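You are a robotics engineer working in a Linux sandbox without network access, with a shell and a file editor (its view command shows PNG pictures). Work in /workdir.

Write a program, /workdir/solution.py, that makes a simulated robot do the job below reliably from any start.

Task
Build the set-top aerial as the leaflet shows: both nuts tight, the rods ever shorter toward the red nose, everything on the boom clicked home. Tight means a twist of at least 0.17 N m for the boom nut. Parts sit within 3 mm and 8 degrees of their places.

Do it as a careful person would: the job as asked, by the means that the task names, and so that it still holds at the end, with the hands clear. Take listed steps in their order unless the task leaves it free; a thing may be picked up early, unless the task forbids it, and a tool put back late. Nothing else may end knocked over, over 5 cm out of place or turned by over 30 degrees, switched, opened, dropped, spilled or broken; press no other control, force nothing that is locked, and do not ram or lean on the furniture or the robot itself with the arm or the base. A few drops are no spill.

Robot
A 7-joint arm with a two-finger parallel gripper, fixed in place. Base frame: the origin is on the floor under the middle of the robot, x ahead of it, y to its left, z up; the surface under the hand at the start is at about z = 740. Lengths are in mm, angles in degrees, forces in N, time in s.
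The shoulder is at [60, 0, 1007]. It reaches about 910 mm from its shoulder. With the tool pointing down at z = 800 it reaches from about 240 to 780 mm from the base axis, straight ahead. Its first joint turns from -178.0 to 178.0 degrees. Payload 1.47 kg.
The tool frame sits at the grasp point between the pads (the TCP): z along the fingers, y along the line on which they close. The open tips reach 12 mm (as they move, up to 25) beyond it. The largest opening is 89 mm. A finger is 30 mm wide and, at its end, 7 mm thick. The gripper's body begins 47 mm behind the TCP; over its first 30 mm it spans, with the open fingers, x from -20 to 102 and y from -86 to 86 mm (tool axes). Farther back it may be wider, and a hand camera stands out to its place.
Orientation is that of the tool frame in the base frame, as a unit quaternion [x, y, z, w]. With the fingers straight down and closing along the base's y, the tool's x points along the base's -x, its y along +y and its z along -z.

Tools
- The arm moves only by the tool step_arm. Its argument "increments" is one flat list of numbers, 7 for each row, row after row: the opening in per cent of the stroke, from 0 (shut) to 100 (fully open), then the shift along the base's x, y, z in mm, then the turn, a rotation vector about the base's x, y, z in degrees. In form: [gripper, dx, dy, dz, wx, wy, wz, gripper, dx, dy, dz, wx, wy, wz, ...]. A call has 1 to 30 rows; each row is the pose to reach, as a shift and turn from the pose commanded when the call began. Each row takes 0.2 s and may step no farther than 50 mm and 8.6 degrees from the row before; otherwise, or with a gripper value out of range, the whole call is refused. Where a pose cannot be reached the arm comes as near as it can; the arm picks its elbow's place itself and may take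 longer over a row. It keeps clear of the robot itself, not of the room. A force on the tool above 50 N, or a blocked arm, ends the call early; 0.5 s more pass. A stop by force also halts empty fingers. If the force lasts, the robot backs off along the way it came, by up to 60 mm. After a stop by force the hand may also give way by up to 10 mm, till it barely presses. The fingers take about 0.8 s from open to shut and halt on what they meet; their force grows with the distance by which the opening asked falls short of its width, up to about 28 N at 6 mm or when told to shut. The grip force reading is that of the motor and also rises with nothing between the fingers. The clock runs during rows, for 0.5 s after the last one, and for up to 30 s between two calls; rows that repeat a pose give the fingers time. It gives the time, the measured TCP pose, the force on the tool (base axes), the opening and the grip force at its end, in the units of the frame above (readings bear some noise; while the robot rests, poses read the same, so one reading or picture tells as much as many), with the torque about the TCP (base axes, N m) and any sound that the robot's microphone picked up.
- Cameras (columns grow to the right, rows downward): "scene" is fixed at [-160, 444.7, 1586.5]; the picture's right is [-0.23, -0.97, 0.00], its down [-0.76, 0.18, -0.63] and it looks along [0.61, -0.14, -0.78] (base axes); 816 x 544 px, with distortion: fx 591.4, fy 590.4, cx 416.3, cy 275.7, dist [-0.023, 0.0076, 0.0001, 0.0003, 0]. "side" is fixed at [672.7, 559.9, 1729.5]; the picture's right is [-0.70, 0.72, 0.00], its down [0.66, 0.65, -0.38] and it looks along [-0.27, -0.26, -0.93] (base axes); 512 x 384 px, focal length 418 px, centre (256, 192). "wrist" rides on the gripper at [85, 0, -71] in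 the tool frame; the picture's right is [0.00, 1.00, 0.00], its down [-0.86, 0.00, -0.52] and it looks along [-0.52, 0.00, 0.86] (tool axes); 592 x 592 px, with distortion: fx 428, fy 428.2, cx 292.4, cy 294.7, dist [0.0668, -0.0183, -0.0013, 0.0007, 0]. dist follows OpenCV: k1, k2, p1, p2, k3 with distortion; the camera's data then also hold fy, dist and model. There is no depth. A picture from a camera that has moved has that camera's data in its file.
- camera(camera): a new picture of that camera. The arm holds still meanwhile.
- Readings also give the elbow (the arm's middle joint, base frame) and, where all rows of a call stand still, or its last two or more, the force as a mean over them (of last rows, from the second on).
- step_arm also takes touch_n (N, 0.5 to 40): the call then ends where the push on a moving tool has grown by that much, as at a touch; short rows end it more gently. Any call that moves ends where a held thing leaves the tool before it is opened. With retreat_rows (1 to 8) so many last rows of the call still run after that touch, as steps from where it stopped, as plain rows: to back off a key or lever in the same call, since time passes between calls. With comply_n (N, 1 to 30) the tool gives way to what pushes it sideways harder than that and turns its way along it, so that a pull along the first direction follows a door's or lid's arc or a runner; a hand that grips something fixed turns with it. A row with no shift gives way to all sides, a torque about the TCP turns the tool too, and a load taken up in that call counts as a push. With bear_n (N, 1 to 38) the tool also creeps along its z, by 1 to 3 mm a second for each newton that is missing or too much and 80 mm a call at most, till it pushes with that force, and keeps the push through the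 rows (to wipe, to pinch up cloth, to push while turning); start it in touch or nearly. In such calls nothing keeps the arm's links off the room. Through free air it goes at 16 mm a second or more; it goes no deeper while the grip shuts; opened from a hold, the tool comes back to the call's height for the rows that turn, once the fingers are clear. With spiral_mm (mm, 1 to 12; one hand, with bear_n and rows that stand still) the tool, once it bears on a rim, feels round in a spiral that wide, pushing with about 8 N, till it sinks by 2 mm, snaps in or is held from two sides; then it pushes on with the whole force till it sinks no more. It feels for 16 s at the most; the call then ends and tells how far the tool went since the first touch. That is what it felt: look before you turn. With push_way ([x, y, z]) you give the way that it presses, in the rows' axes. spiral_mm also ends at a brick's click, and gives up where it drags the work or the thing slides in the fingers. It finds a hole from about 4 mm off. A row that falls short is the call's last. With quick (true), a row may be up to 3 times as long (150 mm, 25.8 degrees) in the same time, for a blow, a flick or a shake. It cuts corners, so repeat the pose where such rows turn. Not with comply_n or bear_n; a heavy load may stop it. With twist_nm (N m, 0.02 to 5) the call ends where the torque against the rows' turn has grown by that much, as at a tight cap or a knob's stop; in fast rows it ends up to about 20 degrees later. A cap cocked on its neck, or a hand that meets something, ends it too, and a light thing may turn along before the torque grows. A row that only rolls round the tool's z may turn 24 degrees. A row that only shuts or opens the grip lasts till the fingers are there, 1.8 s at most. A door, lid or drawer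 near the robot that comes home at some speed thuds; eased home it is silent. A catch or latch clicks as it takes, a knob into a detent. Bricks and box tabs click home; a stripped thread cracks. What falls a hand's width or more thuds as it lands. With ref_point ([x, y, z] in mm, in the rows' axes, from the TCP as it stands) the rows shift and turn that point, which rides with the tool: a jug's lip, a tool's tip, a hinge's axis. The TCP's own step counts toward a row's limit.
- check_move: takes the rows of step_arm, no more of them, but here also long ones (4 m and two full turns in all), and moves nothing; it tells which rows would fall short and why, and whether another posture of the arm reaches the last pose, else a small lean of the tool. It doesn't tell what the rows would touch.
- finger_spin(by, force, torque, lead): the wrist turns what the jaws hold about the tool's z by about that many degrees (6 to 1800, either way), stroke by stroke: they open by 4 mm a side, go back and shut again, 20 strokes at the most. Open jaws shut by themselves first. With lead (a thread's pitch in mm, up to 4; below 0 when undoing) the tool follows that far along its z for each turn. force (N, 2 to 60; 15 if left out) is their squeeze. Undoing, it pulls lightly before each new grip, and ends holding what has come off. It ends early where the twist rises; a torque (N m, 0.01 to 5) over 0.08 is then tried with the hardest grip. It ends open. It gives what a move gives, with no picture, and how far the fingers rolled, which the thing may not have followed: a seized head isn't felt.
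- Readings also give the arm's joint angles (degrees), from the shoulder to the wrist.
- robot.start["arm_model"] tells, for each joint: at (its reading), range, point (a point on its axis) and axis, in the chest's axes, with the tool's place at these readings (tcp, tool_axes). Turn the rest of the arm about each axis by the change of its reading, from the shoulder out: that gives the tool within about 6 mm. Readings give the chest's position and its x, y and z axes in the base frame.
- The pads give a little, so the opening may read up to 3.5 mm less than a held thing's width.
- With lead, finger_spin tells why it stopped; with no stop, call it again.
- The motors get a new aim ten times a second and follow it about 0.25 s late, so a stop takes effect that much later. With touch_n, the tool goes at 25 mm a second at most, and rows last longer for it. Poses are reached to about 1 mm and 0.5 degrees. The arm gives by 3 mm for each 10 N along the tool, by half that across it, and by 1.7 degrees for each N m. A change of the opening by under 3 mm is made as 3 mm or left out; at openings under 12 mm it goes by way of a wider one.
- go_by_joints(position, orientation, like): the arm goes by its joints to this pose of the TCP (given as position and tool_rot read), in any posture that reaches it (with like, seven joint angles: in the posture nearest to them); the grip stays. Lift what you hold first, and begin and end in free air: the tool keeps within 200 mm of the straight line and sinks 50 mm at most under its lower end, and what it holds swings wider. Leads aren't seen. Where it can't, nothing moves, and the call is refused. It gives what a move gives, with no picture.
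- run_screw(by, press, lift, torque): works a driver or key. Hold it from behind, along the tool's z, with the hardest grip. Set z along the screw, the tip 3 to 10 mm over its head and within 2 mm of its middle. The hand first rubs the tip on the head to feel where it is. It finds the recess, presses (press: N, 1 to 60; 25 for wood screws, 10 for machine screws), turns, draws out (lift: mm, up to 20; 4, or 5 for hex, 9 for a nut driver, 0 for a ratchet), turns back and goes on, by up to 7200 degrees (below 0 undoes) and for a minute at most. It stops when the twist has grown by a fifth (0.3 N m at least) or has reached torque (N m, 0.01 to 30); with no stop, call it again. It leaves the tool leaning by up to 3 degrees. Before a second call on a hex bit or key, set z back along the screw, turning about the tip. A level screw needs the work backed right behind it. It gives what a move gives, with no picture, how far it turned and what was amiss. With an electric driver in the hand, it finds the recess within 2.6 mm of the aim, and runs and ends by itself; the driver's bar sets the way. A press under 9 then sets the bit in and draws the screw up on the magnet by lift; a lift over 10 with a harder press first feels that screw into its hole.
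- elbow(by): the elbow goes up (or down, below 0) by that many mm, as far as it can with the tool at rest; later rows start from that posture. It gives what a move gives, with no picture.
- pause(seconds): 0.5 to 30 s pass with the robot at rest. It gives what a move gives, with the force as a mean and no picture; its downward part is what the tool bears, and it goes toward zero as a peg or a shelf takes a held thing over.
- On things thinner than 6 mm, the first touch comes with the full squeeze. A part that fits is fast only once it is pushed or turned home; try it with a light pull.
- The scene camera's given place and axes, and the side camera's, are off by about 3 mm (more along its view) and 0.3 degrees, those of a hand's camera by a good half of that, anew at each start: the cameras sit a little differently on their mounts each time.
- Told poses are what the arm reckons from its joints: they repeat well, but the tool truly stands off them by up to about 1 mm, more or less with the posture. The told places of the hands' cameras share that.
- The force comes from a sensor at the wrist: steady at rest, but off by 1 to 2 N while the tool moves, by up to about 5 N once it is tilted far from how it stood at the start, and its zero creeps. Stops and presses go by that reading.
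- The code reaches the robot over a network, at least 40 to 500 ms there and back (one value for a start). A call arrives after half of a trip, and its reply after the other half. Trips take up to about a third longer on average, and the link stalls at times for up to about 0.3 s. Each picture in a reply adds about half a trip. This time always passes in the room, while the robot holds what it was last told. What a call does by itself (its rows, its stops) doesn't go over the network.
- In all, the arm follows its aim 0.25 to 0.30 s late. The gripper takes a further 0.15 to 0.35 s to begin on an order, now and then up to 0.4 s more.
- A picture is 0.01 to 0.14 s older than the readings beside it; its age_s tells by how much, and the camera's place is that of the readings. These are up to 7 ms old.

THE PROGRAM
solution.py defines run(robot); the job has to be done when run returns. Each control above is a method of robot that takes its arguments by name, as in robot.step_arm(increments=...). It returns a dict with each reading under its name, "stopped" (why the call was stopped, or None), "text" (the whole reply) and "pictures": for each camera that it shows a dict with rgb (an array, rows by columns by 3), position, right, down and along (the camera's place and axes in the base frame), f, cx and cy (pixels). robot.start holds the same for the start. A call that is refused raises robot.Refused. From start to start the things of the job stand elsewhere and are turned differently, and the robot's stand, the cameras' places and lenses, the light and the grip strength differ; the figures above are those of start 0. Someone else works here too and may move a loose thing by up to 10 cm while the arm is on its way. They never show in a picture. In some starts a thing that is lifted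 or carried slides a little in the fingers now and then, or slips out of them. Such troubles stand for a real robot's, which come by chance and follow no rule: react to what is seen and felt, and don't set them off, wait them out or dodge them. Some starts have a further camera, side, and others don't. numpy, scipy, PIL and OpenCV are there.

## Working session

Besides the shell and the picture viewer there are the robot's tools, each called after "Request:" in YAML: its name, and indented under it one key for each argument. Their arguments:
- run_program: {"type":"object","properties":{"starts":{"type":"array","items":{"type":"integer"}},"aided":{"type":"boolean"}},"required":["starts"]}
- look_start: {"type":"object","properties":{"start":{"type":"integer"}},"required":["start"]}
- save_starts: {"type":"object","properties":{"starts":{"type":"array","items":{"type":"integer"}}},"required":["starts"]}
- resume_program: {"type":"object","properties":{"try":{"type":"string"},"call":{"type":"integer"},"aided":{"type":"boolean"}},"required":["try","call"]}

Start 0 reads:
clock: 0.0
position: [379.5, 375.8, 1071.0]
tool_rot: [0.0, 1.0, 0.0, 0.0]
force: [0.0, 0.0, 0.0]
wrist_torque: [0.0, 0.0, 0.0]
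finger_gap: 88.8
finger_force: 0.1
joint angles: [48.6, 2.8, 1.1, 96.6, -0.1, 80.7, -130.3]
elbow: [103.1, 51.0, 1297.0]
chest position: [-0.1, -0.0, 1006.9]
chest axes: [[1.0, 0.0, 0.0], [0.0, 1.0, 0.0], [0.0, 0.0, 1.0]]
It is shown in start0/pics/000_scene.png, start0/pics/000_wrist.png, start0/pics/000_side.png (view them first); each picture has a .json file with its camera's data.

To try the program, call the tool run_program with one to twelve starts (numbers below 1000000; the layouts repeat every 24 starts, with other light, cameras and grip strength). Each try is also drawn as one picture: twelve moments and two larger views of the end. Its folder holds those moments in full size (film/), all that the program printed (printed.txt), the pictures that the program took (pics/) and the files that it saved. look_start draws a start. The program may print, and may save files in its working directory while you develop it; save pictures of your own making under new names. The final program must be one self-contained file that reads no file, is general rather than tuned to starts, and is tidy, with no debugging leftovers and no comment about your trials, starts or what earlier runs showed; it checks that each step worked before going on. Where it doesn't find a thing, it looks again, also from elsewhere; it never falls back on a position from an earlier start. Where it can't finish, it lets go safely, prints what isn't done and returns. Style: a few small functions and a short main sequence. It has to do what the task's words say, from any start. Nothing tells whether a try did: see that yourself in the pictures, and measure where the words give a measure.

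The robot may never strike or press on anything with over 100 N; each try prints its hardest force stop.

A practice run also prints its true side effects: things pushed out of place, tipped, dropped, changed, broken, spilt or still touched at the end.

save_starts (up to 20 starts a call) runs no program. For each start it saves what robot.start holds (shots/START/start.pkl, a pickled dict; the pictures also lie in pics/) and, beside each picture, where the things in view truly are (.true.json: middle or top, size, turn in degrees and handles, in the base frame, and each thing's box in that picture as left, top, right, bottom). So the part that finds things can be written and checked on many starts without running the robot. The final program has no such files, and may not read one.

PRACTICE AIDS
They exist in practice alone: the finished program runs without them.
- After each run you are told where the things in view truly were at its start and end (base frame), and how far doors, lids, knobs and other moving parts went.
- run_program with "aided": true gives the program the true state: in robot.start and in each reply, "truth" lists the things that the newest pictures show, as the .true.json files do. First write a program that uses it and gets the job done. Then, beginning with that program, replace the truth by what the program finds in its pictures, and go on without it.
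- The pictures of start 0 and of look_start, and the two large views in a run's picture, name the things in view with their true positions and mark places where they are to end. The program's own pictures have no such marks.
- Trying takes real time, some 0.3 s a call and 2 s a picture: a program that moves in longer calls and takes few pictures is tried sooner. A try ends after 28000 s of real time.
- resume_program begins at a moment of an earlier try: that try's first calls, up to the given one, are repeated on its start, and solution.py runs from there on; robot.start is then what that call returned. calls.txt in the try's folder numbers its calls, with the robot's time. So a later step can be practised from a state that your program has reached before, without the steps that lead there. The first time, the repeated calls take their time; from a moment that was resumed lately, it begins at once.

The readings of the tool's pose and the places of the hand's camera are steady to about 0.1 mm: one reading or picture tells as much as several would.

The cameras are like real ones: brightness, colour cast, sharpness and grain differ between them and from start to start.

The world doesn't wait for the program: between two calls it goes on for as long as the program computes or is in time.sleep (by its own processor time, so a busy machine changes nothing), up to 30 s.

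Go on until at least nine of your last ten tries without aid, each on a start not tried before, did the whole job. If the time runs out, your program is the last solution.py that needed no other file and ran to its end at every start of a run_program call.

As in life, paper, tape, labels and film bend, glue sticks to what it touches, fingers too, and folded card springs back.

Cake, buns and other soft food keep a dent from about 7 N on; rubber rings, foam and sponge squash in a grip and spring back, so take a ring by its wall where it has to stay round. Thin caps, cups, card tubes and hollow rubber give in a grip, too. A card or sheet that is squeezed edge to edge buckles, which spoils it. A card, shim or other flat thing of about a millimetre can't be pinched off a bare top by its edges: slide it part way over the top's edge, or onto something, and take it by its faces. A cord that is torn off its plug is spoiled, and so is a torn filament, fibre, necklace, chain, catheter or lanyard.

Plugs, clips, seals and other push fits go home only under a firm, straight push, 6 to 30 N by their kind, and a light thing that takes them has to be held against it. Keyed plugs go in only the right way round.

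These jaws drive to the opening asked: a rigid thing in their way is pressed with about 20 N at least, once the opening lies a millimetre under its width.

```bash
cd /workdir; ls -laR . | head -50; cat start0/pics/*.json; nproc; free -g; python3 -V
```

```text
.:
total 16
drwxr-xr-x  4 agent agent 4096 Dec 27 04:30 .
drwxr-xr-x 22 root  root  4096 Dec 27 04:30 ..
drwxr-xr-x  2 agent agent 4096 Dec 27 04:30 pics
drwxr-xr-x  3 agent agent 4096 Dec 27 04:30 start0

./pics:
total 8
drwxr-xr-x 2 agent agent 4096 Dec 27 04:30 .
drwxr-xr-x 4 agent agent 4096 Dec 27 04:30 ..

./start0:
total 12
drwxr-xr-x 3 agent agent 4096 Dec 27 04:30 .
drwxr-xr-x 4 agent agent 4096 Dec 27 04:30 ..
drwxr-xr-x 2 agent agent 4096 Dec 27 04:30 pics

./start0/pics:
total 1560
drwxr-xr-x 2 agent agent   4096 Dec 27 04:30 .
drwxr-xr-x 3 agent agent   4096 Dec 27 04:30 ..
-rw-r--r-- 1 agent agent    274 Jan  1  1970 000_scene.json
-rw-r--r-- 1 agent agent 703741 Jan  1  1970 000_scene.png
-rw-r--r-- 1 agent agent    195 Jan  1  1970 000_side.json
-rw-r--r-- 1 agent agent 291527 Jan  1  1970 000_side.png
-rw-r--r-- 1 agent agent    271 Jan  1  1970 000_wrist.json
-rw-r--r-- 1 agent agent 574742 Jan  1  1970 000_wrist.png
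{"position": [-160.0, 444.7, 1586.5], "right": [-0.2255, -0.9743, 0.0], "down": [-0.7603, 0.1759, -0.6253], "along": [0.6092, -0.141, -0.7804], "f": 591.4, "cx": 416.3, "cy": 275.7, "fy": 590.4, "dist": [-0.023, 0.0076, 0.0001, 0.0003, 0], "model": "radial", "age_s": 0.028}{"position": [672.7, 559.9, 1729.5], "right": [-0.6989, 0.7152, 0.0], "down": [0.6621, 0.647, -0.3781], "along": [-0.2704, -0.2643, -0.9258], "f": 417.6, "cx": 256.0, "cy": 192.0, "age_s": 0.026}{"position": [295.1, 375.7, 1142.1], "right": [0.0001, 1.0, -0.0], "down": [0.8565, -0.0001, 0.5161], "along": [0.5161, -0.0001, -0.8565], "f": 428.0, "cx": 292.4, "cy": 294.7, "fy": 428.2, "dist": [0.0668, -0.0183, -0.0013, 0.0007, 0], "model": "radial", "age_s": 0.044}2
               total        used        free      shared  buff/cache   available
Mem:               3           0           3           0           0           3
Swap:              0           0           0
Python 3.13.15
```

View /workdir/start0/pics/000_scene.png

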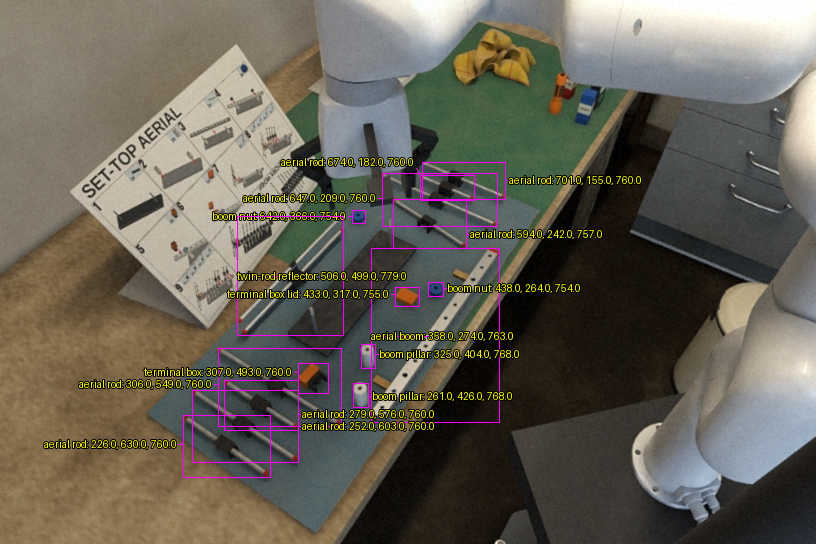

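View /workdir/start0/pics/000_wrist.png

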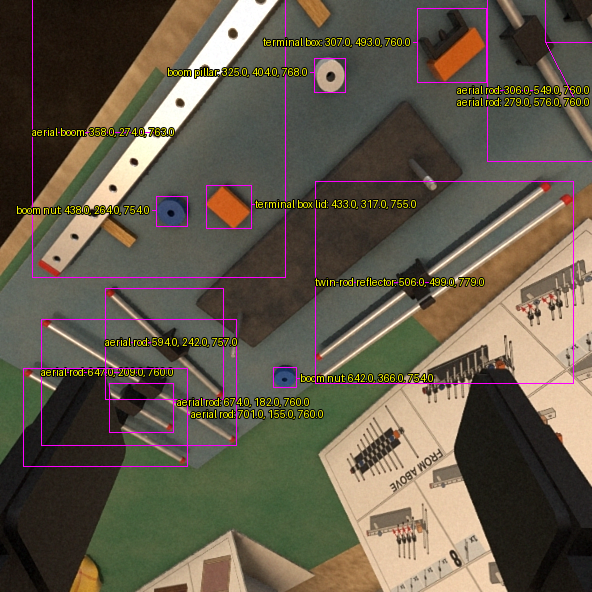

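View /workdir/start0/pics/000_side.png

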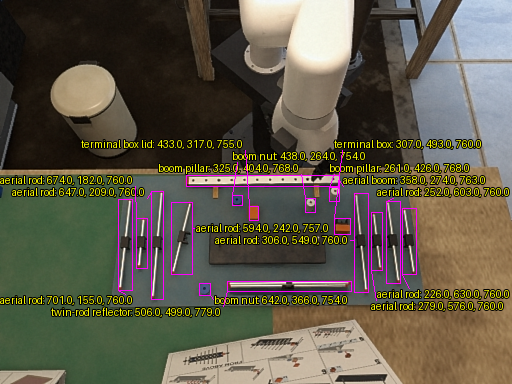

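Request:
save_starts:
  starts: [0,1,2,3,4,5,6,7,8,9,10,11]

```text
shots/0: start.pkl, pics/000_scene.true.json, pics/000_wrist.true.json, pics/000_side.true.json
shots/1: start.pkl, pics/000_scene.true.json, pics/000_wrist.true.json, pics/000_side.true.json
shots/2: start.pkl, pics/000_scene.true.json, pics/000_wrist.true.json, pics/000_side.true.json
shots/3: start.pkl, pics/000_scene.true.json, pics/000_wrist.true.json, pics/000_side.true.json
shots/4: start.pkl, pics/000_scene.true.json, pics/000_wrist.true.json, pics/000_side.true.json
shots/5: start.pkl, pics/000_scene.true.json, pics/000_wrist.true.json, pics/000_side.true.json
shots/6: start.pkl, pics/000_scene.true.json, pics/000_wrist.true.json, pics/000_side.true.json
shots/7: start.pkl, pics/000_scene.true.json, pics/000_wrist.true.json, pics/000_side.true.json
shots/8: start.pkl, pics/000_scene.true.json, pics/000_wrist.true.json, pics/000_side.true.json
shots/9: start.pkl, pics/000_scene.true.json, pics/000_wrist.true.json, pics/000_side.true.json
shots/10: start.pkl, pics/000_scene.true.json, pics/000_wrist.true.json, pics/000_side.true.json
shots/11: start.pkl, pics/000_scene.true.json, pics/000_wrist.true.json, pics/000_side.true.json
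```

Request:
save_starts:
  starts: [12,13,14,15,16,17,18,19,20,21,22,23]

```text
shots/12: start.pkl, pics/000_scene.true.json, pics/000_wrist.true.json, pics/000_side.true.json
shots/13: start.pkl, pics/000_scene.true.json, pics/000_wrist.true.json, pics/000_side.true.json
shots/14: start.pkl, pics/000_scene.true.json, pics/000_wrist.true.json, pics/000_side.true.json
shots/15: start.pkl, pics/000_scene.true.json, pics/000_wrist.true.json, pics/000_side.true.json
shots/16: start.pkl, pics/000_scene.true.json, pics/000_wrist.true.json, pics/000_side.true.json
shots/17: start.pkl, pics/000_scene.true.json, pics/000_wrist.true.json, pics/000_side.true.json
shots/18: start.pkl, pics/000_scene.true.json, pics/000_wrist.true.json, pics/000_side.true.json
shots/19: start.pkl, pics/000_scene.true.json, pics/000_wrist.true.json, pics/000_side.true.json
shots/20: start.pkl, pics/000_scene.true.json, pics/000_wrist.true.json, pics/000_side.true.json
shots/21: start.pkl, pics/000_scene.true.json, pics/000_wrist.true.json, pics/000_side.true.json
shots/22: start.pkl, pics/000_scene.true.json, pics/000_wrist.true.json, pics/000_side.true.json
shots/23: start.pkl, pics/000_scene.true.json, pics/000_wrist.true.json, pics/000_side.true.json
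```

```bash
cd /workdir; ls -R shots/0; cat shots/0/pics/000_scene.true.json; echo; python3 -c "
import pickle
d=pickle.load(open('shots/0/start.pkl','rb'))
for k,v in d.items():
    if k=='pictures':
        for c,p in v.items(): print(c,{a:(b if a!='rgb' else b.shape) for a,b in p.items()})
    else: print(k,v)
"; pip list 2>/dev/null
```

```text
shots/0:
pics
start.pkl

shots/0/pics:
000_scene.json
000_scene.png
000_scene.true.json
000_side.json
000_side.png
000_side.true.json
000_wrist.json
000_wrist.png
000_wrist.true.json
{"time_s": 0.0, "things": [{"name": "aerial boom", "centre": [358.0, 274.0, 763.0], "size": [384.0, 21.0, 14.0], "yaw": -45.0, "tilt": 0, "foot_top_z": [756.0, 770.0], "box": [371, 248, 499, 422]}, {"name": "boom pillar", "centre": [261.0, 426.0, 768.0], "size": [18.0, 18.0, 40.0], "yaw": 43.0, "tilt": 0, "foot_top_z": [748.0, 788.0], "box": [353, 383, 368, 407]}, {"name": "boom pillar", "centre": [325.0, 404.0, 768.0], "size": [18.0, 18.0, 40.0], "yaw": 44.0, "tilt": 0, "foot_top_z": [748.0, 788.0], "box": [361, 344, 375, 368]}, {"name": "boom nut", "centre": [642.0, 366.0, 754.0], "size": [23.0, 23.0, 13.0], "yaw": -160.0, "tilt": 0, "foot_top_z": [748.0, 761.0], "box": [352, 210, 365, 223]}, {"name": "boom nut", "centre": [438.0, 264.0, 754.0], "size": [23.0, 23.0, 13.0], "yaw": -132.0, "tilt": 0, "foot_top_z": [748.0, 761.0], "box": [428, 282, 443, 296]}, {"name": "aerial rod", "centre": [647.0, 209.0, 760.0], "size": [18.0, 260.0, 25.0], "yaw": -45.0, "tilt": 0, "foot_top_z": [748.0, 773.0], "box": [382, 173, 497, 226]}, {"name": "aerial rod", "centre": [306.0, 549.0, 760.0], "size": [18.0, 240.0, 25.0], "yaw": -45.0, "tilt": 0, "foot_top_z": [748.0, 773.0], "box": [218, 348, 341, 426]}, {"name": "aerial rod", "centre": [701.0, 155.0, 760.0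], "size": [18.0, 220.0, 25.0], "yaw": -45.0, "tilt": 0, "foot_top_z": [748.0, 773.0], "box": [422, 162, 505, 199]}, {"name": "aerial rod", "centre": [252.0, 603.0, 760.0], "size": [18.0, 200.0, 25.0], "yaw": -45.0, "tilt": 0, "foot_top_z": [748.0, 773.0], "box": [192, 390, 298, 462]}, {"name": "aerial rod", "centre": [594.0, 242.0, 757.0], "size": [18.0, 180.0, 25.0], "yaw": -57.0, "tilt": 90, "foot_top_z": [748.0, 766.0], "box": [393, 199, 466, 248]}, {"name": "aerial rod", "centre": [226.0, 630.0, 760.0], "size": [18.0, 160.0, 25.0], "yaw": -45.0, "tilt": 0, "foot_top_z": [748.0, 773.0], "box": [183, 415, 270, 477]}, {"name": "aerial rod", "centre": [279.0, 576.0, 760.0], "size": [18.0, 140.0, 25.0], "yaw": -45.0, "tilt": 0, "foot_top_z": [748.0, 773.0], "box": [224, 380, 298, 430]}, {"name": "aerial rod", "centre": [674.0, 182.0, 760.0], "size": [18.0, 120.0, 25.0], "yaw": -45.0, "tilt": 0, "foot_top_z": [748.0, 773.0], "box": [420, 175, 474, 200]}, {"name": "twin-rod reflector", "centre": [506.0, 499.0, 779.0], "size": [18.0, 270.0, 63.0], "yaw": 45.0, "tilt": 0, "foot_top_z": [748.0, 811.0], "box": [237, 216, 343, 335]}, {"name": "terminal box", "centre": [307.0, 493.0, 760.0], "size": [24.0, 34.0, 33.0], "yaw": -138.0, "tilt": 90, "foot_top_z": [748.0, 772.0], "box": [298, 363, 328, 393]}, {"name": "terminal box lid", "centre": [433.0, 317.0, 755.0], "size": [24.0, 34.0, 14.0], "yaw": -45.0, "tilt": 0, "foot_top_z": [748.0, 762.0], "box": [395, 287, 419, 306]}]}
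stopped None
text clock: 0.0
position: [379.5, 375.8, 1071.0]
tool_rot: [0.0, 1.0, 0.0, 0.0]
force: [0.0, 0.0, 0.0]
wrist_torque: [0.0, 0.0, 0.0]
finger_gap: 88.8
finger_force: 0.1
joint angles: [48.6, 2.8, 1.1, 96.6, -0.1, 80.7, -130.3]
elbow: [103.1, 51.0, 1297.0]
chest position: [-0.1, -0.0, 1006.9]
chest axes: [[1.0, 0.0, 0.0], [0.0, 1.0, 0.0], [0.0, 0.0, 1.0]]
clock 0.0
position [379.5, 375.8, 1071.0]
tool_rot [0.0, 1.0, 0.0, 0.0]
force [0.0, 0.0, 0.0]
wrist_torque [0.0, 0.0, 0.0]
finger_gap 88.8
finger_force 0.1
joint angles [48.6, 2.8, 1.1, 96.6, -0.1, 80.7, -130.3]
elbow [103.1, 51.0, 1297.0]
chest position [-0.1, -0.0, 1006.9]
chest axes [[1.0, 0.0, 0.0], [0.0, 1.0, 0.0], [0.0, 0.0, 1.0]]
scene {'position': array([-160. ,  444.7, 1586.5]), 'right': array([-0.2255, -0.9743,  0.    ]), 'down': array([-0.7603,  0.1759, -0.6253]), 'along': array([ 0.6092, -0.141 , -0.7804]), 'f': 591.4, 'cx': 416.3, 'cy': 275.7, 'fy': 590.4, 'dist': array([-0.023 ,  0.0076,  0.0001,  0.0003,  0.    ]), 'model': 'radial', 'age_s': 0.028, 'rgb': (544, 816, 3)}
wrist {'position': array([ 295.1,  375.7, 1142.1]), 'right': array([ 1.e-04,  1.e+00, -0.e+00]), 'down': array([ 8.565e-01, -1.000e-04,  5.161e-01]), 'along': array([ 5.161e-01, -1.000e-04, -8.565e-01]), 'f': 428.0, 'cx': 292.4, 'cy': 294.7, 'fy': 428.2, 'dist': array([ 0.0668, -0.0183, -0.0013,  0.0007,  0.    ]), 'model': 'radial', 'age_s': 0.044, 'rgb': (592, 592, 3)}
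side {'position': array([ 672.7,  559.9, 1729.5]), 'right': array([-0.6989,  0.7152,  0.    ]), 'down': array([ 0.6621,  0.647 , -0.3781]), 'along': array([-0.2704, -0.2643, -0.9258]), 'f': 417.6, 'cx': 256.0, 'cy': 192.0, 'age_s': 0.026, 'rgb': (384, 512, 3)}
arm_model {'at': [48.56, 2.79, 1.1, 96.57, -0.06, 80.65, -130.34], 'range': [[-175.0, 175.0], [-116.0, 118.0], [-175.0, 175.0], [-3.0, 181.0], [-175.0, 175.0], [-95.0, 178.0], [-175.0, 175.0]], 'point': [[60.0, 0.0, 0.0], [60.0, 0.0, 0.0], [69.5, 10.7, 292.7], [103.4, 50.7, 290.1], [330.4, 317.8, 310.8], [330.4, 317.8, 310.8], [379.6, 375.7, 213.8]], 'axis': [[0.0, 0.0, 1.0], [-0.7496, 0.6619, 0.0], [0.0323, 0.0365, 0.9988], [-0.7621, 0.6474, 0.0009], [0.6387, 0.7521, -0.1627], [-0.7622, 0.6473, -0.0001], [-0.0001, -0.0003, -1.0]], 'slides': [False, False, False, False, False, False, False], 'tcp': [379.5, 375.7, 64.0], 'tool_axes': [[-1.0, -0.0001, 0.0001], [-0.0001, 1.0, -0.0003], [-0.0001, -0.0003, -1.0]]}
```

```bash
cd /workdir; mkdir -p v; python3 -c "
from PIL import Image
for g in range(4):
    W=Image.new('RGB',(816*2,544*3))
    for i in range(6):
        W.paste(Image.open(f'shots/{g*6+i}/pics/000_scene.png'),((i%2)*816,(i//2)*544))
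    W.save(f'v/scenes{g}.png')
"; python3 -c "
import cv2,scipy,numpy;print(cv2.__version__,scipy.__version__,numpy.__version__)"; python3 -c "import torch"; python3 -c "import sklearn"; python3 -c "import matplotlib"; which gcc g++ cc
```

```text
4.12.0 1.16.1 2.3.5Traceback (most recent call last):
  File "<string>", line 1, in <module>
    import torch
ModuleNotFoundError: No module named 'torch'
Traceback (most recent call last):
  File "<string>", line 1, in <module>
    import sklearn
ModuleNotFoundError: No module named 'sklearn'
Traceback (most recent call last):
  File "<string>", line 1, in <module>
    import matplotlib
ModuleNotFoundError: No module named 'matplotlib'
which: no gcc in (/usr/local/sbin:/usr/local/bin:/usr/sbin:/usr/bin:/sbin:/bin)
which: no g++ in (/usr/local/sbin:/usr/local/bin:/usr/sbin:/usr/bin:/sbin:/bin)
which: no cc in (/usr/local/sbin:/usr/local/bin:/usr/sbin:/usr/bin:/sbin:/bin)
```

View /workdir/v/scenes0.png

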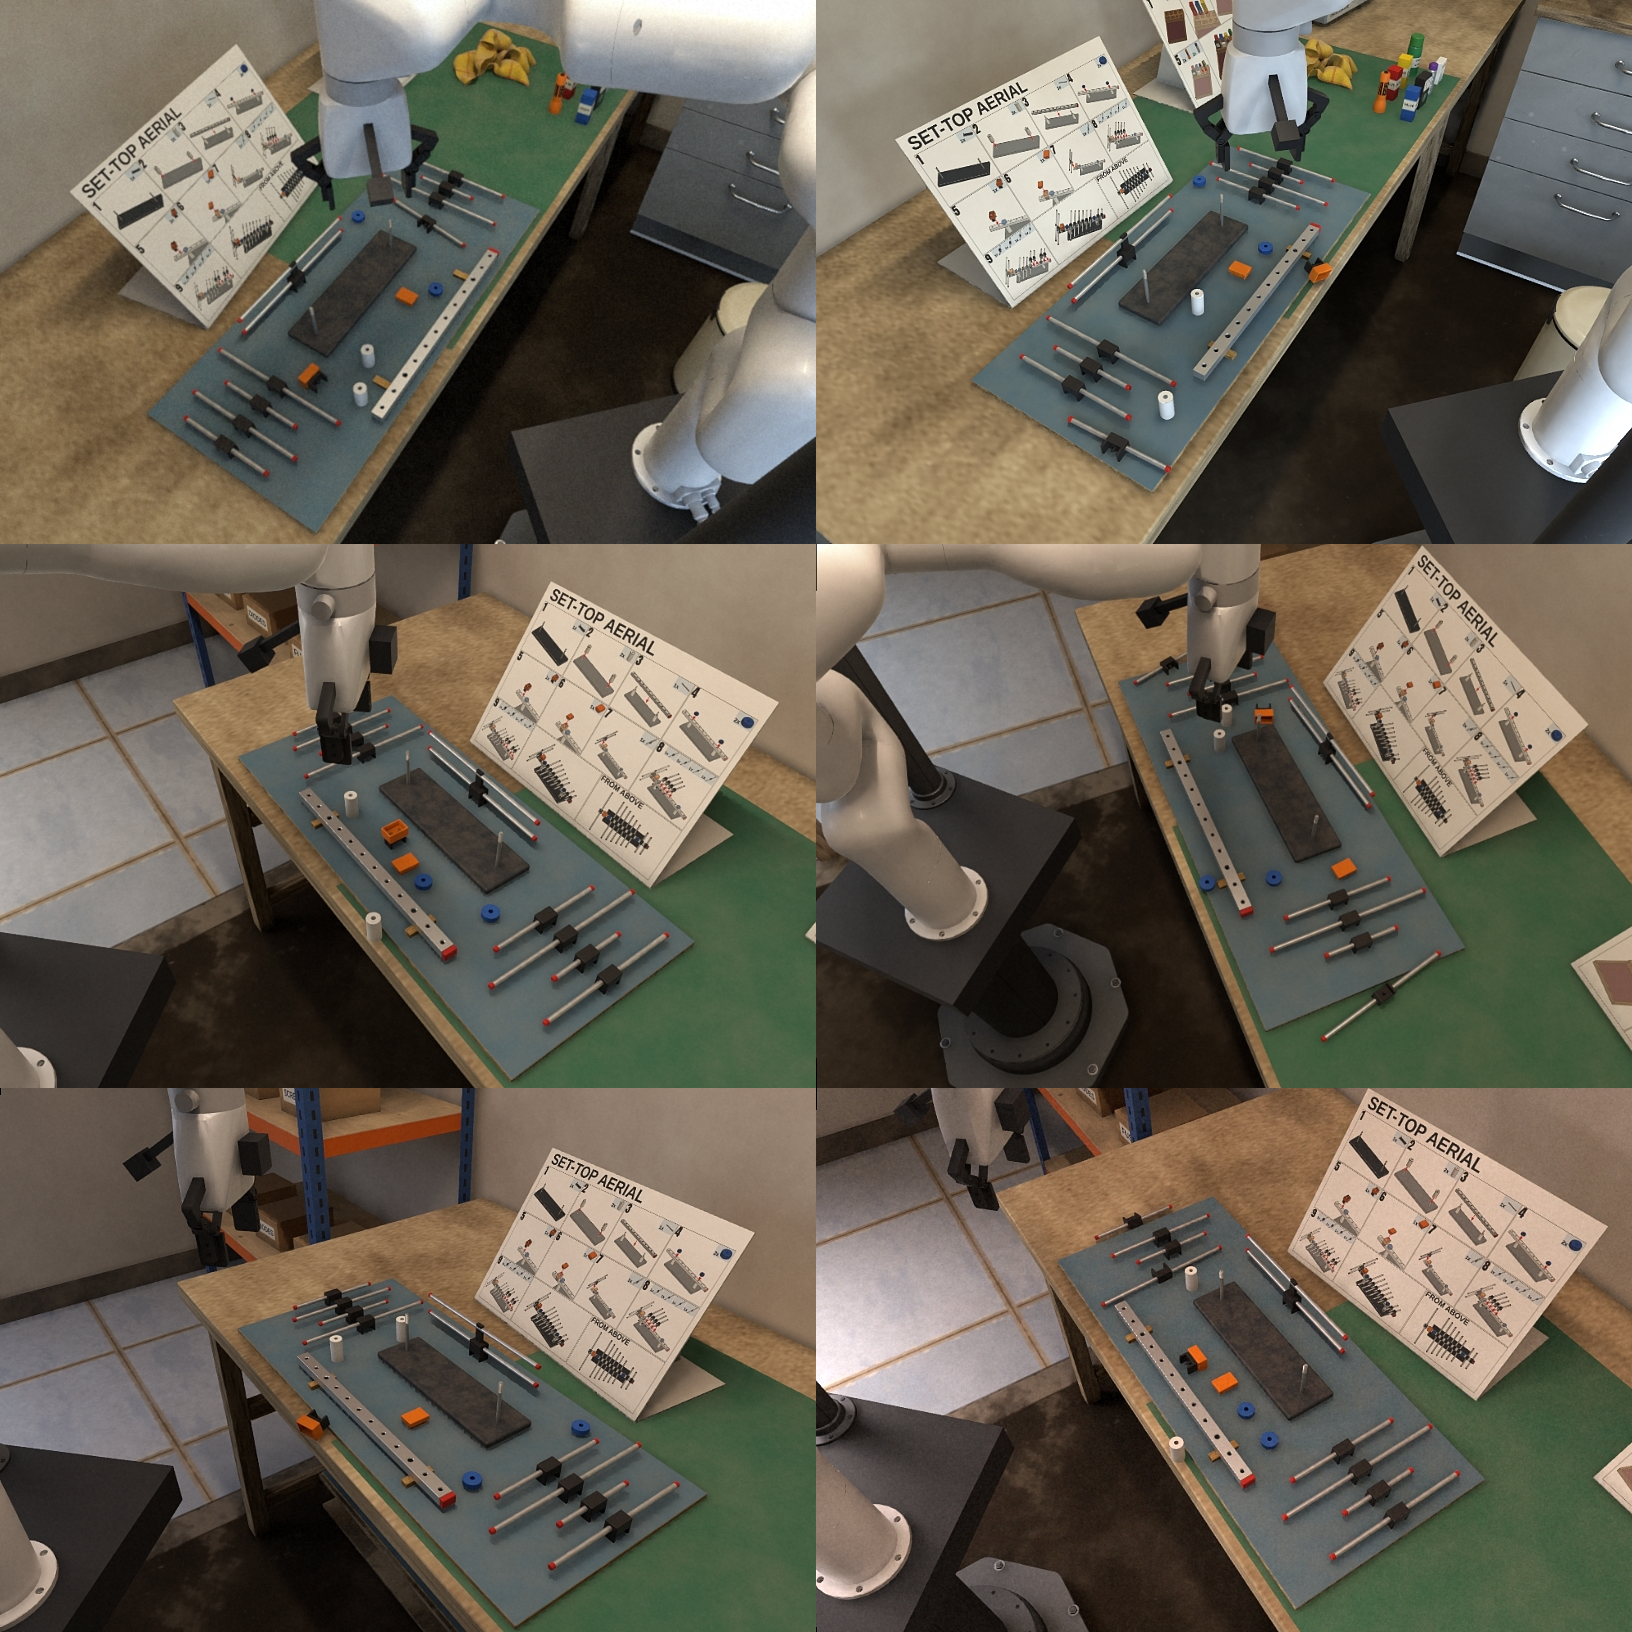

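```bash
cd /workdir; cat > tab.py <<'E'
import json,pickle,numpy as np,glob
for s in range(24):
    d=pickle.load(open(f'shots/{s}/start.pkl','rb'))
    T={}
    for f in glob.glob(f'shots/{s}/pics/*.true.json'):
        for t in json.load(open(f))['things']:
            T[(t['name'],tuple(t['centre']))]=t
    print('==',s,d['position'],d['tool_rot'],d['joint angles'],list(d['pictures']),d['chest position'],d['arm_model']['point'][0], len(T))
    for t in sorted(T.values(),key=lambda t:(t['name'],-t['size'][1])):
        extra={k:v for k,v in t.items() if k not in('name','centre','size','yaw','tilt','foot_top_z','box')}
        print('  ',t['name'][:18].ljust(18),[int(x) for x in t['centre']],[int(x) for x in t['size']],t['yaw'],t['tilt'],t['foot_top_z'],extra or '')
E
python3 tab.py > tab.txt; head -110 tab.txt; grep == tab.txt
```

```text
== 0 [379.5, 375.8, 1071.0] [0.0, 1.0, 0.0, 0.0] [48.6, 2.8, 1.1, 96.6, -0.1, 80.7, -130.3] ['scene', 'wrist', 'side'] [-0.1, -0.0, 1006.9] [60.0, 0.0, 0.0] 16
   aerial boom        [358, 274, 763] [384, 21, 14] -45.0 0 [756.0, 770.0] 
   aerial rod         [647, 209, 760] [18, 260, 25] -45.0 0 [748.0, 773.0] 
   aerial rod         [306, 549, 760] [18, 240, 25] -45.0 0 [748.0, 773.0] 
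   aerial rod         [701, 155, 760] [18, 220, 25] -45.0 0 [748.0, 773.0] 
   aerial rod         [252, 603, 760] [18, 200, 25] -45.0 0 [748.0, 773.0] 
   aerial rod         [594, 242, 757] [18, 180, 25] -57.0 90 [748.0, 766.0] 
   aerial rod         [226, 630, 760] [18, 160, 25] -45.0 0 [748.0, 773.0] 
   aerial rod         [279, 576, 760] [18, 140, 25] -45.0 0 [748.0, 773.0] 
   aerial rod         [674, 182, 760] [18, 120, 25] -45.0 0 [748.0, 773.0] 
   boom nut           [642, 366, 754] [23, 23, 13] -160.0 0 [748.0, 761.0] 
   boom nut           [438, 264, 754] [23, 23, 13] -132.0 0 [748.0, 761.0] 
   boom pillar        [261, 426, 768] [18, 18, 40] 43.0 0 [748.0, 788.0] 
   boom pillar        [325, 404, 768] [18, 18, 40] 44.0 0 [748.0, 788.0] 
   terminal box       [307, 493, 760] [24, 34, 33] -138.0 90 [748.0, 772.0] 
   terminal box lid   [433, 317, 755] [24, 34, 14] -45.0 0 [748.0, 762.0] 
   twin-rod reflector [506, 499, 779] [18, 270, 63] 45.0 0 [748.0, 811.0] 
== 1 [408.3, 344.4, 1026.1] [0.0, 1.0, 0.001, 0.0] [43.0, 2.1, 1.7, 104.7, 0.0, 73.1, -135.3] ['scene', 'wrist', 'side'] [0.1, -0.0, 1007.0] [60.0, 0.0, 0.0] 16
   aerial boom        [402, 329, 763] [384, 21, 14] -45.0 0 [756.0, 770.0] 
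   aerial rod         [682, 244, 760] [18, 260, 25] -45.0 0 [748.0, 773.0] 
   aerial rod         [342, 585, 760] [18, 240, 25] -45.0 0 [748.0, 773.0] 
   aerial rod         [736, 190, 760] [18, 220, 25] -45.0 0 [748.0, 773.0] 
   aerial rod         [288, 639, 760] [18, 200, 25] -45.0 0 [748.0, 773.0] 
   aerial rod         [655, 271, 760] [18, 180, 25] -45.0 0 [748.0, 773.0] 
   aerial rod         [185, 592, 757] [18, 160, 25] -43.0 90 [748.0, 766.0] 
   aerial rod         [315, 612, 760] [18, 140, 25] -45.0 0 [748.0, 773.0] 
   aerial rod         [709, 217, 760] [18, 120, 25] -45.0 0 [748.0, 773.0] 
   boom nut           [511, 295, 754] [23, 23, 13] -10.0 0 [748.0, 761.0] 
   boom nut           [733, 368, 754] [23, 23, 13] 52.0 0 [748.0, 761.0] 
   boom pillar        [225, 518, 768] [18, 18, 40] -100.0 0 [748.0, 788.0] 
   boom pillar        [402, 438, 768] [18, 18, 40] -20.0 0 [748.0, 788.0] 
   terminal box       [438, 226, 758] [24, 34, 33] -108.0 100 [740.0, 776.0] 
   terminal box lid   [468, 352, 755] [24, 34, 14] -45.0 0 [748.0, 762.0] 
   twin-rod reflector [541, 534, 779] [18, 270, 63] 45.0 0 [748.0, 811.0] 
== 2 [401.7, 351.8, 1044.3] [0.0, 1.0, 0.0, 0.0] [44.4, 2.1, 1.5, 101.7, -0.1, 76.2, -134.1] ['scene', 'wrist', 'side'] [0.0, 0.1, 1007.0] [60.0, 0.0, 0.0] 16
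   aerial boom        [402, 400, 763] [384, 21, 14] -45.0 0 [756.0, 770.0] 
   aerial rod         [682, 315, 760] [18, 260, 25] -45.0 0 [748.0, 773.0] 
   aerial rod         [342, 655, 760] [18, 240, 25] -45.0 0 [748.0, 773.0] 
   aerial rod         [736, 261, 760] [18, 220, 25] -45.0 0 [748.0, 773.0] 
   aerial rod         [288, 709, 760] [18, 200, 25] -45.0 0 [748.0, 773.0] 
   aerial rod         [655, 342, 760] [18, 180, 25] -45.0 0 [748.0, 773.0] 
   aerial rod         [261, 736, 760] [18, 160, 25] -45.0 0 [748.0, 773.0] 
   aerial rod         [315, 682, 760] [18, 140, 25] -45.0 0 [748.0, 773.0] 
   aerial rod         [709, 288, 760] [18, 120, 25] -45.0 0 [748.0, 773.0] 
   boom nut           [483, 385, 754] [23, 23, 13] -138.0 0 [748.0, 761.0] 
   boom nut           [582, 344, 754] [23, 23, 13] -12.0 0 [748.0, 761.0] 
   boom pillar        [349, 515, 768] [18, 18, 40] -71.0 0 [748.0, 788.0] 
   boom pillar        [431, 293, 760] [18, 18, 40] 179.0 0 [740.0, 780.0] 
   terminal box       [428, 463, 764] [24, 34, 33] -45.0 0 [748.0, 781.0] 
   terminal box lid   [452, 415, 755] [24, 34, 14] -48.0 0 [748.0, 762.0] 
   twin-rod reflector [542, 578, 779] [18, 270, 63] -136.0 0 [748.0, 811.0] 
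== 3 [405.5, 306.7, 1071.9] [-0.001, 1.0, 0.0, 0.0] [41.4, -3.4, 0.1, 103.5, 0.0, 79.8, -138.5] ['scene', 'wrist', 'side'] [-0.3, -0.2, 1007.1] [60.0, 0.0, 0.0] 16
   aerial boom        [367, 294, 763] [384, 21, 14] -45.0 0 [756.0, 770.0] 
   aerial rod         [647, 209, 760] [18, 260, 25] -45.0 0 [748.0, 773.0] 
   aerial rod         [306, 550, 760] [18, 240, 25] -45.0 0 [748.0, 773.0] 
   aerial rod         [726, 123, 754] [18, 220, 25] -32.0 175 [736.0, 772.0] 
   aerial rod         [252, 603, 760] [18, 200, 25] -45.0 0 [748.0, 773.0] 
   aerial rod         [620, 236, 760] [18, 180, 25] -45.0 0 [748.0, 773.0] 
   aerial rod         [160, 589, 757] [18, 160, 25] 147.0 90 [748.0, 766.0] 
   aerial rod         [279, 576, 760] [18, 140, 25] -45.0 0 [748.0, 773.0] 
   aerial rod         [674, 182, 760] [18, 120, 25] -45.0 0 [748.0, 773.0] 
   boom nut           [423, 185, 754] [23, 23, 13] -59.0 0 [748.0, 761.0] 
   boom nut           [516, 234, 754] [23, 23, 13] -45.0 0 [748.0, 761.0] 
   boom pillar        [319, 504, 768] [18, 18, 40] -118.0 0 [748.0, 788.0] 
   boom pillar        [331, 446, 768] [18, 18, 40] -59.0 0 [748.0, 788.0] 
   terminal box       [377, 543, 760] [24, 34, 33] 114.0 90 [748.0, 772.0] 
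   terminal box lid   [612, 292, 755] [24, 34, 14] -38.0 0 [748.0, 762.0] 
   twin-rod reflector [514, 499, 779] [18, 270, 63] 50.0 0 [748.0, 811.0] 
== 4 [260.4, 300.5, 1041.0] [0.001, 1.0, 0.0, 0.0] [56.4, -23.0, -0.1, 127.3, 0.0, 75.7, -123.6] ['scene', 'wrist', 'side'] [-0.1, 0.2, 1007.0] [60.0, 0.0, 0.0] 16
   aerial boom        [402, 329, 763] [384, 21, 14] -45.0 0 [756.0, 770.0] 
   aerial rod         [682, 244, 760] [18, 260, 25] -45.0 0 [748.0, 773.0] 
   aerial rod         [341, 585, 760] [18, 240, 25] -45.0 0 [748.0, 773.0] 
   aerial rod         [736, 191, 760] [18, 220, 25] -45.0 0 [748.0, 773.0] 
   aerial rod         [288, 639, 760] [18, 200, 25] -45.0 0 [748.0, 773.0] 
   aerial rod         [655, 271, 760] [18, 180, 25] -45.0 0 [748.0, 773.0] 
   aerial rod         [261, 665, 760] [18, 160, 25] -45.0 0 [748.0, 773.0] 
   aerial rod         [314, 612, 760] [18, 140, 25] -45.0 0 [748.0, 773.0] 
   aerial rod         [709, 217, 760] [18, 120, 25] -45.0 0 [748.0, 773.0] 
   boom nut           [699, 370, 754] [23, 23, 13] -58.0 0 [748.0, 761.0] 
   boom nut           [561, 241, 754] [23, 23, 13] 121.0 0 [748.0, 761.0] 
   boom pillar        [316, 490, 768] [18, 18, 40] 180.0 0 [748.0, 788.0] 
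   boom pillar        [408, 567, 768] [18, 18, 40] 57.0 0 [748.0, 788.0] 
   terminal box       [329, 319, 754] [24, 34, 33] -135.0 101 [738.0, 770.0] 
   terminal box lid   [468, 352, 755] [24, 34, 14] -45.0 0 [748.0, 762.0] 
   twin-rod reflector [541, 534, 779] [18, 270, 63] 45.0 0 [748.0, 811.0] 
== 5 [164.1, 411.0, 1045.6] [0.0, 1.0, 0.0, 0.0] [75.4, -10.7, 0.4, 115.5, 0.1, 75.3, -104.3] ['scene', 'wrist', 'side'] [-0.1, -0.0, 1007.0] [60.0, 0.0, 0.0] 16
   aerial boom        [402, 329, 763] [384, 21, 14] -45.0 0 [756.0, 770.0] 
   aerial rod         [682, 244, 760] [18, 260, 25] -45.0 0 [748.0, 773.0] 
   aerial rod         [311, 555, 757] [18, 240, 25] -44.0 90 [748.0, 766.0] 
   aerial rod         [736, 191, 760] [18, 220, 25] -45.0 0 [748.0, 773.0] 
   aerial rod         [288, 639, 760] [18, 200, 25] -45.0 0 [748.0, 773.0] 
   aerial rod         [655, 271, 760] [18, 180, 25] -45.0 0 [748.0, 773.0] 
   aerial rod         [220, 678, 753] [18, 160, 25] 135.0 71 [740.0, 766.0] 
   aerial rod         [314, 612, 760] [18, 140, 25] -45.0 0 [748.0, 773.0] 
   aerial rod         [709, 217, 760] [18, 120, 25] -45.0 0 [748.0, 773.0] 
   boom nut           [509, 311, 754] [23, 23, 13] -45.0 0 [748.0, 761.0] 
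   boom nut           [551, 269, 754] [23, 23, 13] -45.0 0 [748.0, 761.0] 
   boom pillar        [367, 543, 768] [18, 18, 40] -131.0 0 [748.0, 788.0] 
   boom pillar        [428, 225, 760] [18, 18, 40] 155.0 0 [740.0, 780.0] 
   terminal box       [411, 381, 760] [24, 34, 33] -135.0 90 [748.0, 772.0] 
   terminal box lid   [468, 352, 755] [24, 34, 14] -45.0 0 [748.0, 762.0] 
   twin-rod reflector [541, 534, 779] [18, 270, 63] 45.0 0 [748.0, 811.0] 
== 6 [109.7, 404.5, 1051.4] [0.0, 1.0, -0.002, -0.001] [82.7, -13.8, 0.2, 117.4, 0.1, 76.5, -97.1] ['scene', 'wrist', 'side'] [0.1, -0.1, 1006.9] [60.0, 0.0, 0.0] 16
   aerial boom        [296, 294, 763] [384, 21, 14] -45.0 0 [756.0, 770.0] 
   aerial rod         [576, 209, 760] [18, 260, 25] -45.0 0 [748.0, 773.0] 
   aerial rod         [235, 550, 760] [18, 240, 25] -45.0 0 [748.0, 773.0] 
   aerial rod         [630, 155, 760] [18, 220, 25] -45.0 0 [748.0, 773.0] 
   aerial rod         [181, 603, 760] [18, 200, 25] -45.0 0 [748.0, 773.0] 
   aerial rod         [298, 234, 757] [18, 180, 25] -135.0 90 [748.0, 766.0] 
   aerial rod         [155, 630, 760] [18, 160, 25] -45.0 0 [748.0, 773.0] 
== 0 [379.5, 375.8, 1071.0] [0.0, 1.0, 0.0, 0.0] [48.6, 2.8, 1.1, 96.6, -0.1, 80.7, -130.3] ['scene', 'wrist', 'side'] [-0.1, -0.0, 1006.9] [60.0, 0.0, 0.0] 16
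== 1 [408.3, 344.4, 1026.1] [0.0, 1.0, 0.001, 0.0] [43.0, 2.1, 1.7, 104.7, 0.0, 73.1, -135.3] ['scene', 'wrist', 'side'] [0.1, -0.0, 1007.0] [60.0, 0.0, 0.0] 16
== 2 [401.7, 351.8, 1044.3] [0.0, 1.0, 0.0, 0.0] [44.4, 2.1, 1.5, 101.7, -0.1, 76.2, -134.1] ['scene', 'wrist', 'side'] [0.0, 0.1, 1007.0] [60.0, 0.0, 0.0] 16
== 3 [405.5, 306.7, 1071.9] [-0.001, 1.0, 0.0, 0.0] [41.4, -3.4, 0.1, 103.5, 0.0, 79.8, -138.5] ['scene', 'wrist', 'side'] [-0.3, -0.2, 1007.1] [60.0, 0.0, 0.0] 16
== 4 [260.4, 300.5, 1041.0] [0.001, 1.0, 0.0, 0.0] [56.4, -23.0, -0.1, 127.3, 0.0, 75.7, -123.6] ['scene', 'wrist', 'side'] [-0.1, 0.2, 1007.0] [60.0, 0.0, 0.0] 16
== 5 [164.1, 411.0, 1045.6] [0.0, 1.0, 0.0, 0.0] [75.4, -10.7, 0.4, 115.5, 0.1, 75.3, -104.3] ['scene', 'wrist', 'side'] [-0.1, -0.0, 1007.0] [60.0, 0.0, 0.0] 16
== 6 [109.7, 404.5, 1051.4] [0.0, 1.0, -0.002, -0.001] [82.7, -13.8, 0.2, 117.4, 0.1, 76.5, -97.1] ['scene', 'wrist', 'side'] [0.1, -0.1, 1006.9] [60.0, 0.0, 0.0] 16
== 7 [401.7, 230.0, 1058.6] [-0.002, 1.0, 0.0, -0.001] [48.7, -13.4, -13.1, 115.5, -3.0, 77.7, -143.5] ['scene', 'wrist', 'side'] [-0.1, -0.1, 1006.9] [60.0, 0.0, 0.0] 16
== 8 [317.8, 416.0, 1085.3] [0.0, 1.0, 0.0, 0.0] [56.6, 2.3, 1.6, 94.8, -0.1, 82.9, -121.7] ['scene', 'wrist', 'side'] [0.0, -0.0, 1007.1] [60.0, 0.0, 0.0] 16
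== 9 [387.5, 90.6, 1083.4] [-0.001, 1.0, 0.0, 0.0] [70.3, -37.6, -38.3, 122.2, -22.3, 89.1, -141.5] ['scene', 'wrist', 'side'] [0.1, -0.0, 1007.0] [60.0, 0.0, 0.0] 16
== 10 [384.2, 131.8, 1097.6] [-0.001, 1.0, -0.001, 0.0] [71.5, -32.4, -35.5, 118.4, -18.2, 88.9, -139.2] ['scene', 'wrist', 'side'] [-0.0, -0.0, 1006.9] [60.0, 0.0, 0.0] 16
== 11 [443.3, 133.2, 1025.7] [0.001, 1.0, 0.0, 0.001] [93.5, -34.0, -59.3, 120.3, -29.3, 80.0, -135.2] ['scene', 'wrist', 'side'] [-0.2, -0.0, 1007.0] [60.0, 0.0, 0.0] 16
== 12 [463.1, -17.5, 995.1] [-0.002, 1.0, -0.002, -0.002] [83.0, 62.7, -116.4, 121.5, 52.7, 95.5, 132.9] ['scene', 'wrist', 'side'] [0.0, -0.0, 1006.7] [60.0, 0.0, 0.0] 16
== 13 [409.6, 342.6, 1053.8] [0.0, 1.0, 0.0, 0.0] [42.8, 1.9, 1.7, 100.4, -0.1, 77.7, -135.5] ['scene', 'wrist', 'side'] [-0.2, -0.1, 1007.1] [60.0, 0.0, 0.0] 16
== 14 [435.5, 199.5, 1048.1] [-0.001, 1.0, 0.0, 0.0] [65.6, -12.9, -33.7, 114.7, -7.3, 76.2, -145.8] ['scene', 'wrist', 'side'] [0.0, -0.1, 1007.0] [60.0, 0.0, 0.0] 16
== 15 [221.1, 452.6, 1032.0] [0.0, 1.0, 0.0, 0.0] [70.2, 0.3, 0.2, 105.9, 0.0, 73.9, -109.6] ['scene', 'wrist', 'side'] [0.0, -0.1, 1006.9] [60.0, 0.0, 0.0] 16
== 16 [285.5, 301.5, 991.6] [-0.001, 1.0, 0.0, 0.0] [53.2, -18.8, 0.0, 131.9, 0.0, 66.9, -126.9] ['scene', 'wrist', 'side'] [0.1, -0.1, 1006.8] [60.0, 0.0, 0.0] 16
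== 17 [149.4, 419.6, 1074.1] [0.0, 1.0, 0.0, 0.0] [77.2, -9.7, 0.7, 109.8, 0.1, 79.9, -102.2] ['scene', 'wrist', 'side'] [-0.0, 0.2, 1007.0] [60.0, 0.0, 0.0] 16
== 18 [460.7, 42.7, 1054.2] [0.002, 1.0, 0.001, 0.0] [88.8, -42.3, -59.6, 115.5, -35.4, 89.3, -142.1] ['scene', 'wrist', 'side'] [-0.1, -0.0, 1007.1] [60.0, 0.0, 0.0] 16
== 19 [456.4, 278.0, 1028.2] [0.001, 1.0, 0.001, 0.001] [32.4, 0.9, 2.6, 105.8, -0.1, 73.2, -144.9] ['scene', 'wrist', 'side'] [0.1, -0.0, 1007.1] [60.0, 0.0, 0.0] 16
== 20 [197.2, 317.7, 1004.0] [0.002, 1.0, -0.001, -0.002] [63.2, -25.3, 2.9, 135.1, 1.4, 70.4, -114.5] ['scene', 'wrist', 'side'] [0.0, 0.1, 1007.2] [60.0, 0.0, 0.0] 16
== 21 [375.9, 109.1, 1066.0] [-0.001, 1.0, 0.0, -0.001] [67.9, -36.8, -35.3, 126.2, -20.3, 85.6, -140.1] ['scene', 'wrist', 'side'] [0.0, -0.1, 1007.0] [60.0, 0.0, 0.0] 16
== 22 [447.2, -119.3, 991.2] [-0.001, 1.0, 0.0, 0.0] [-104.0, -49.7, 65.4, 123.3, 44.1, 84.9, 125.7] ['scene', 'wrist', 'side'] [0.0, -0.0, 1006.9] [60.0, 0.0, 0.0] 16
== 23 [428.8, 179.1, 1041.5] [-0.001, 1.0, 0.0, -0.001] [85.4, -22.7, -50.2, 118.1, -17.7, 77.6, -138.7] ['scene', 'wrist', 'side'] [0.0, -0.1, 1007.1] [60.0, 0.0, 0.0] 16
```

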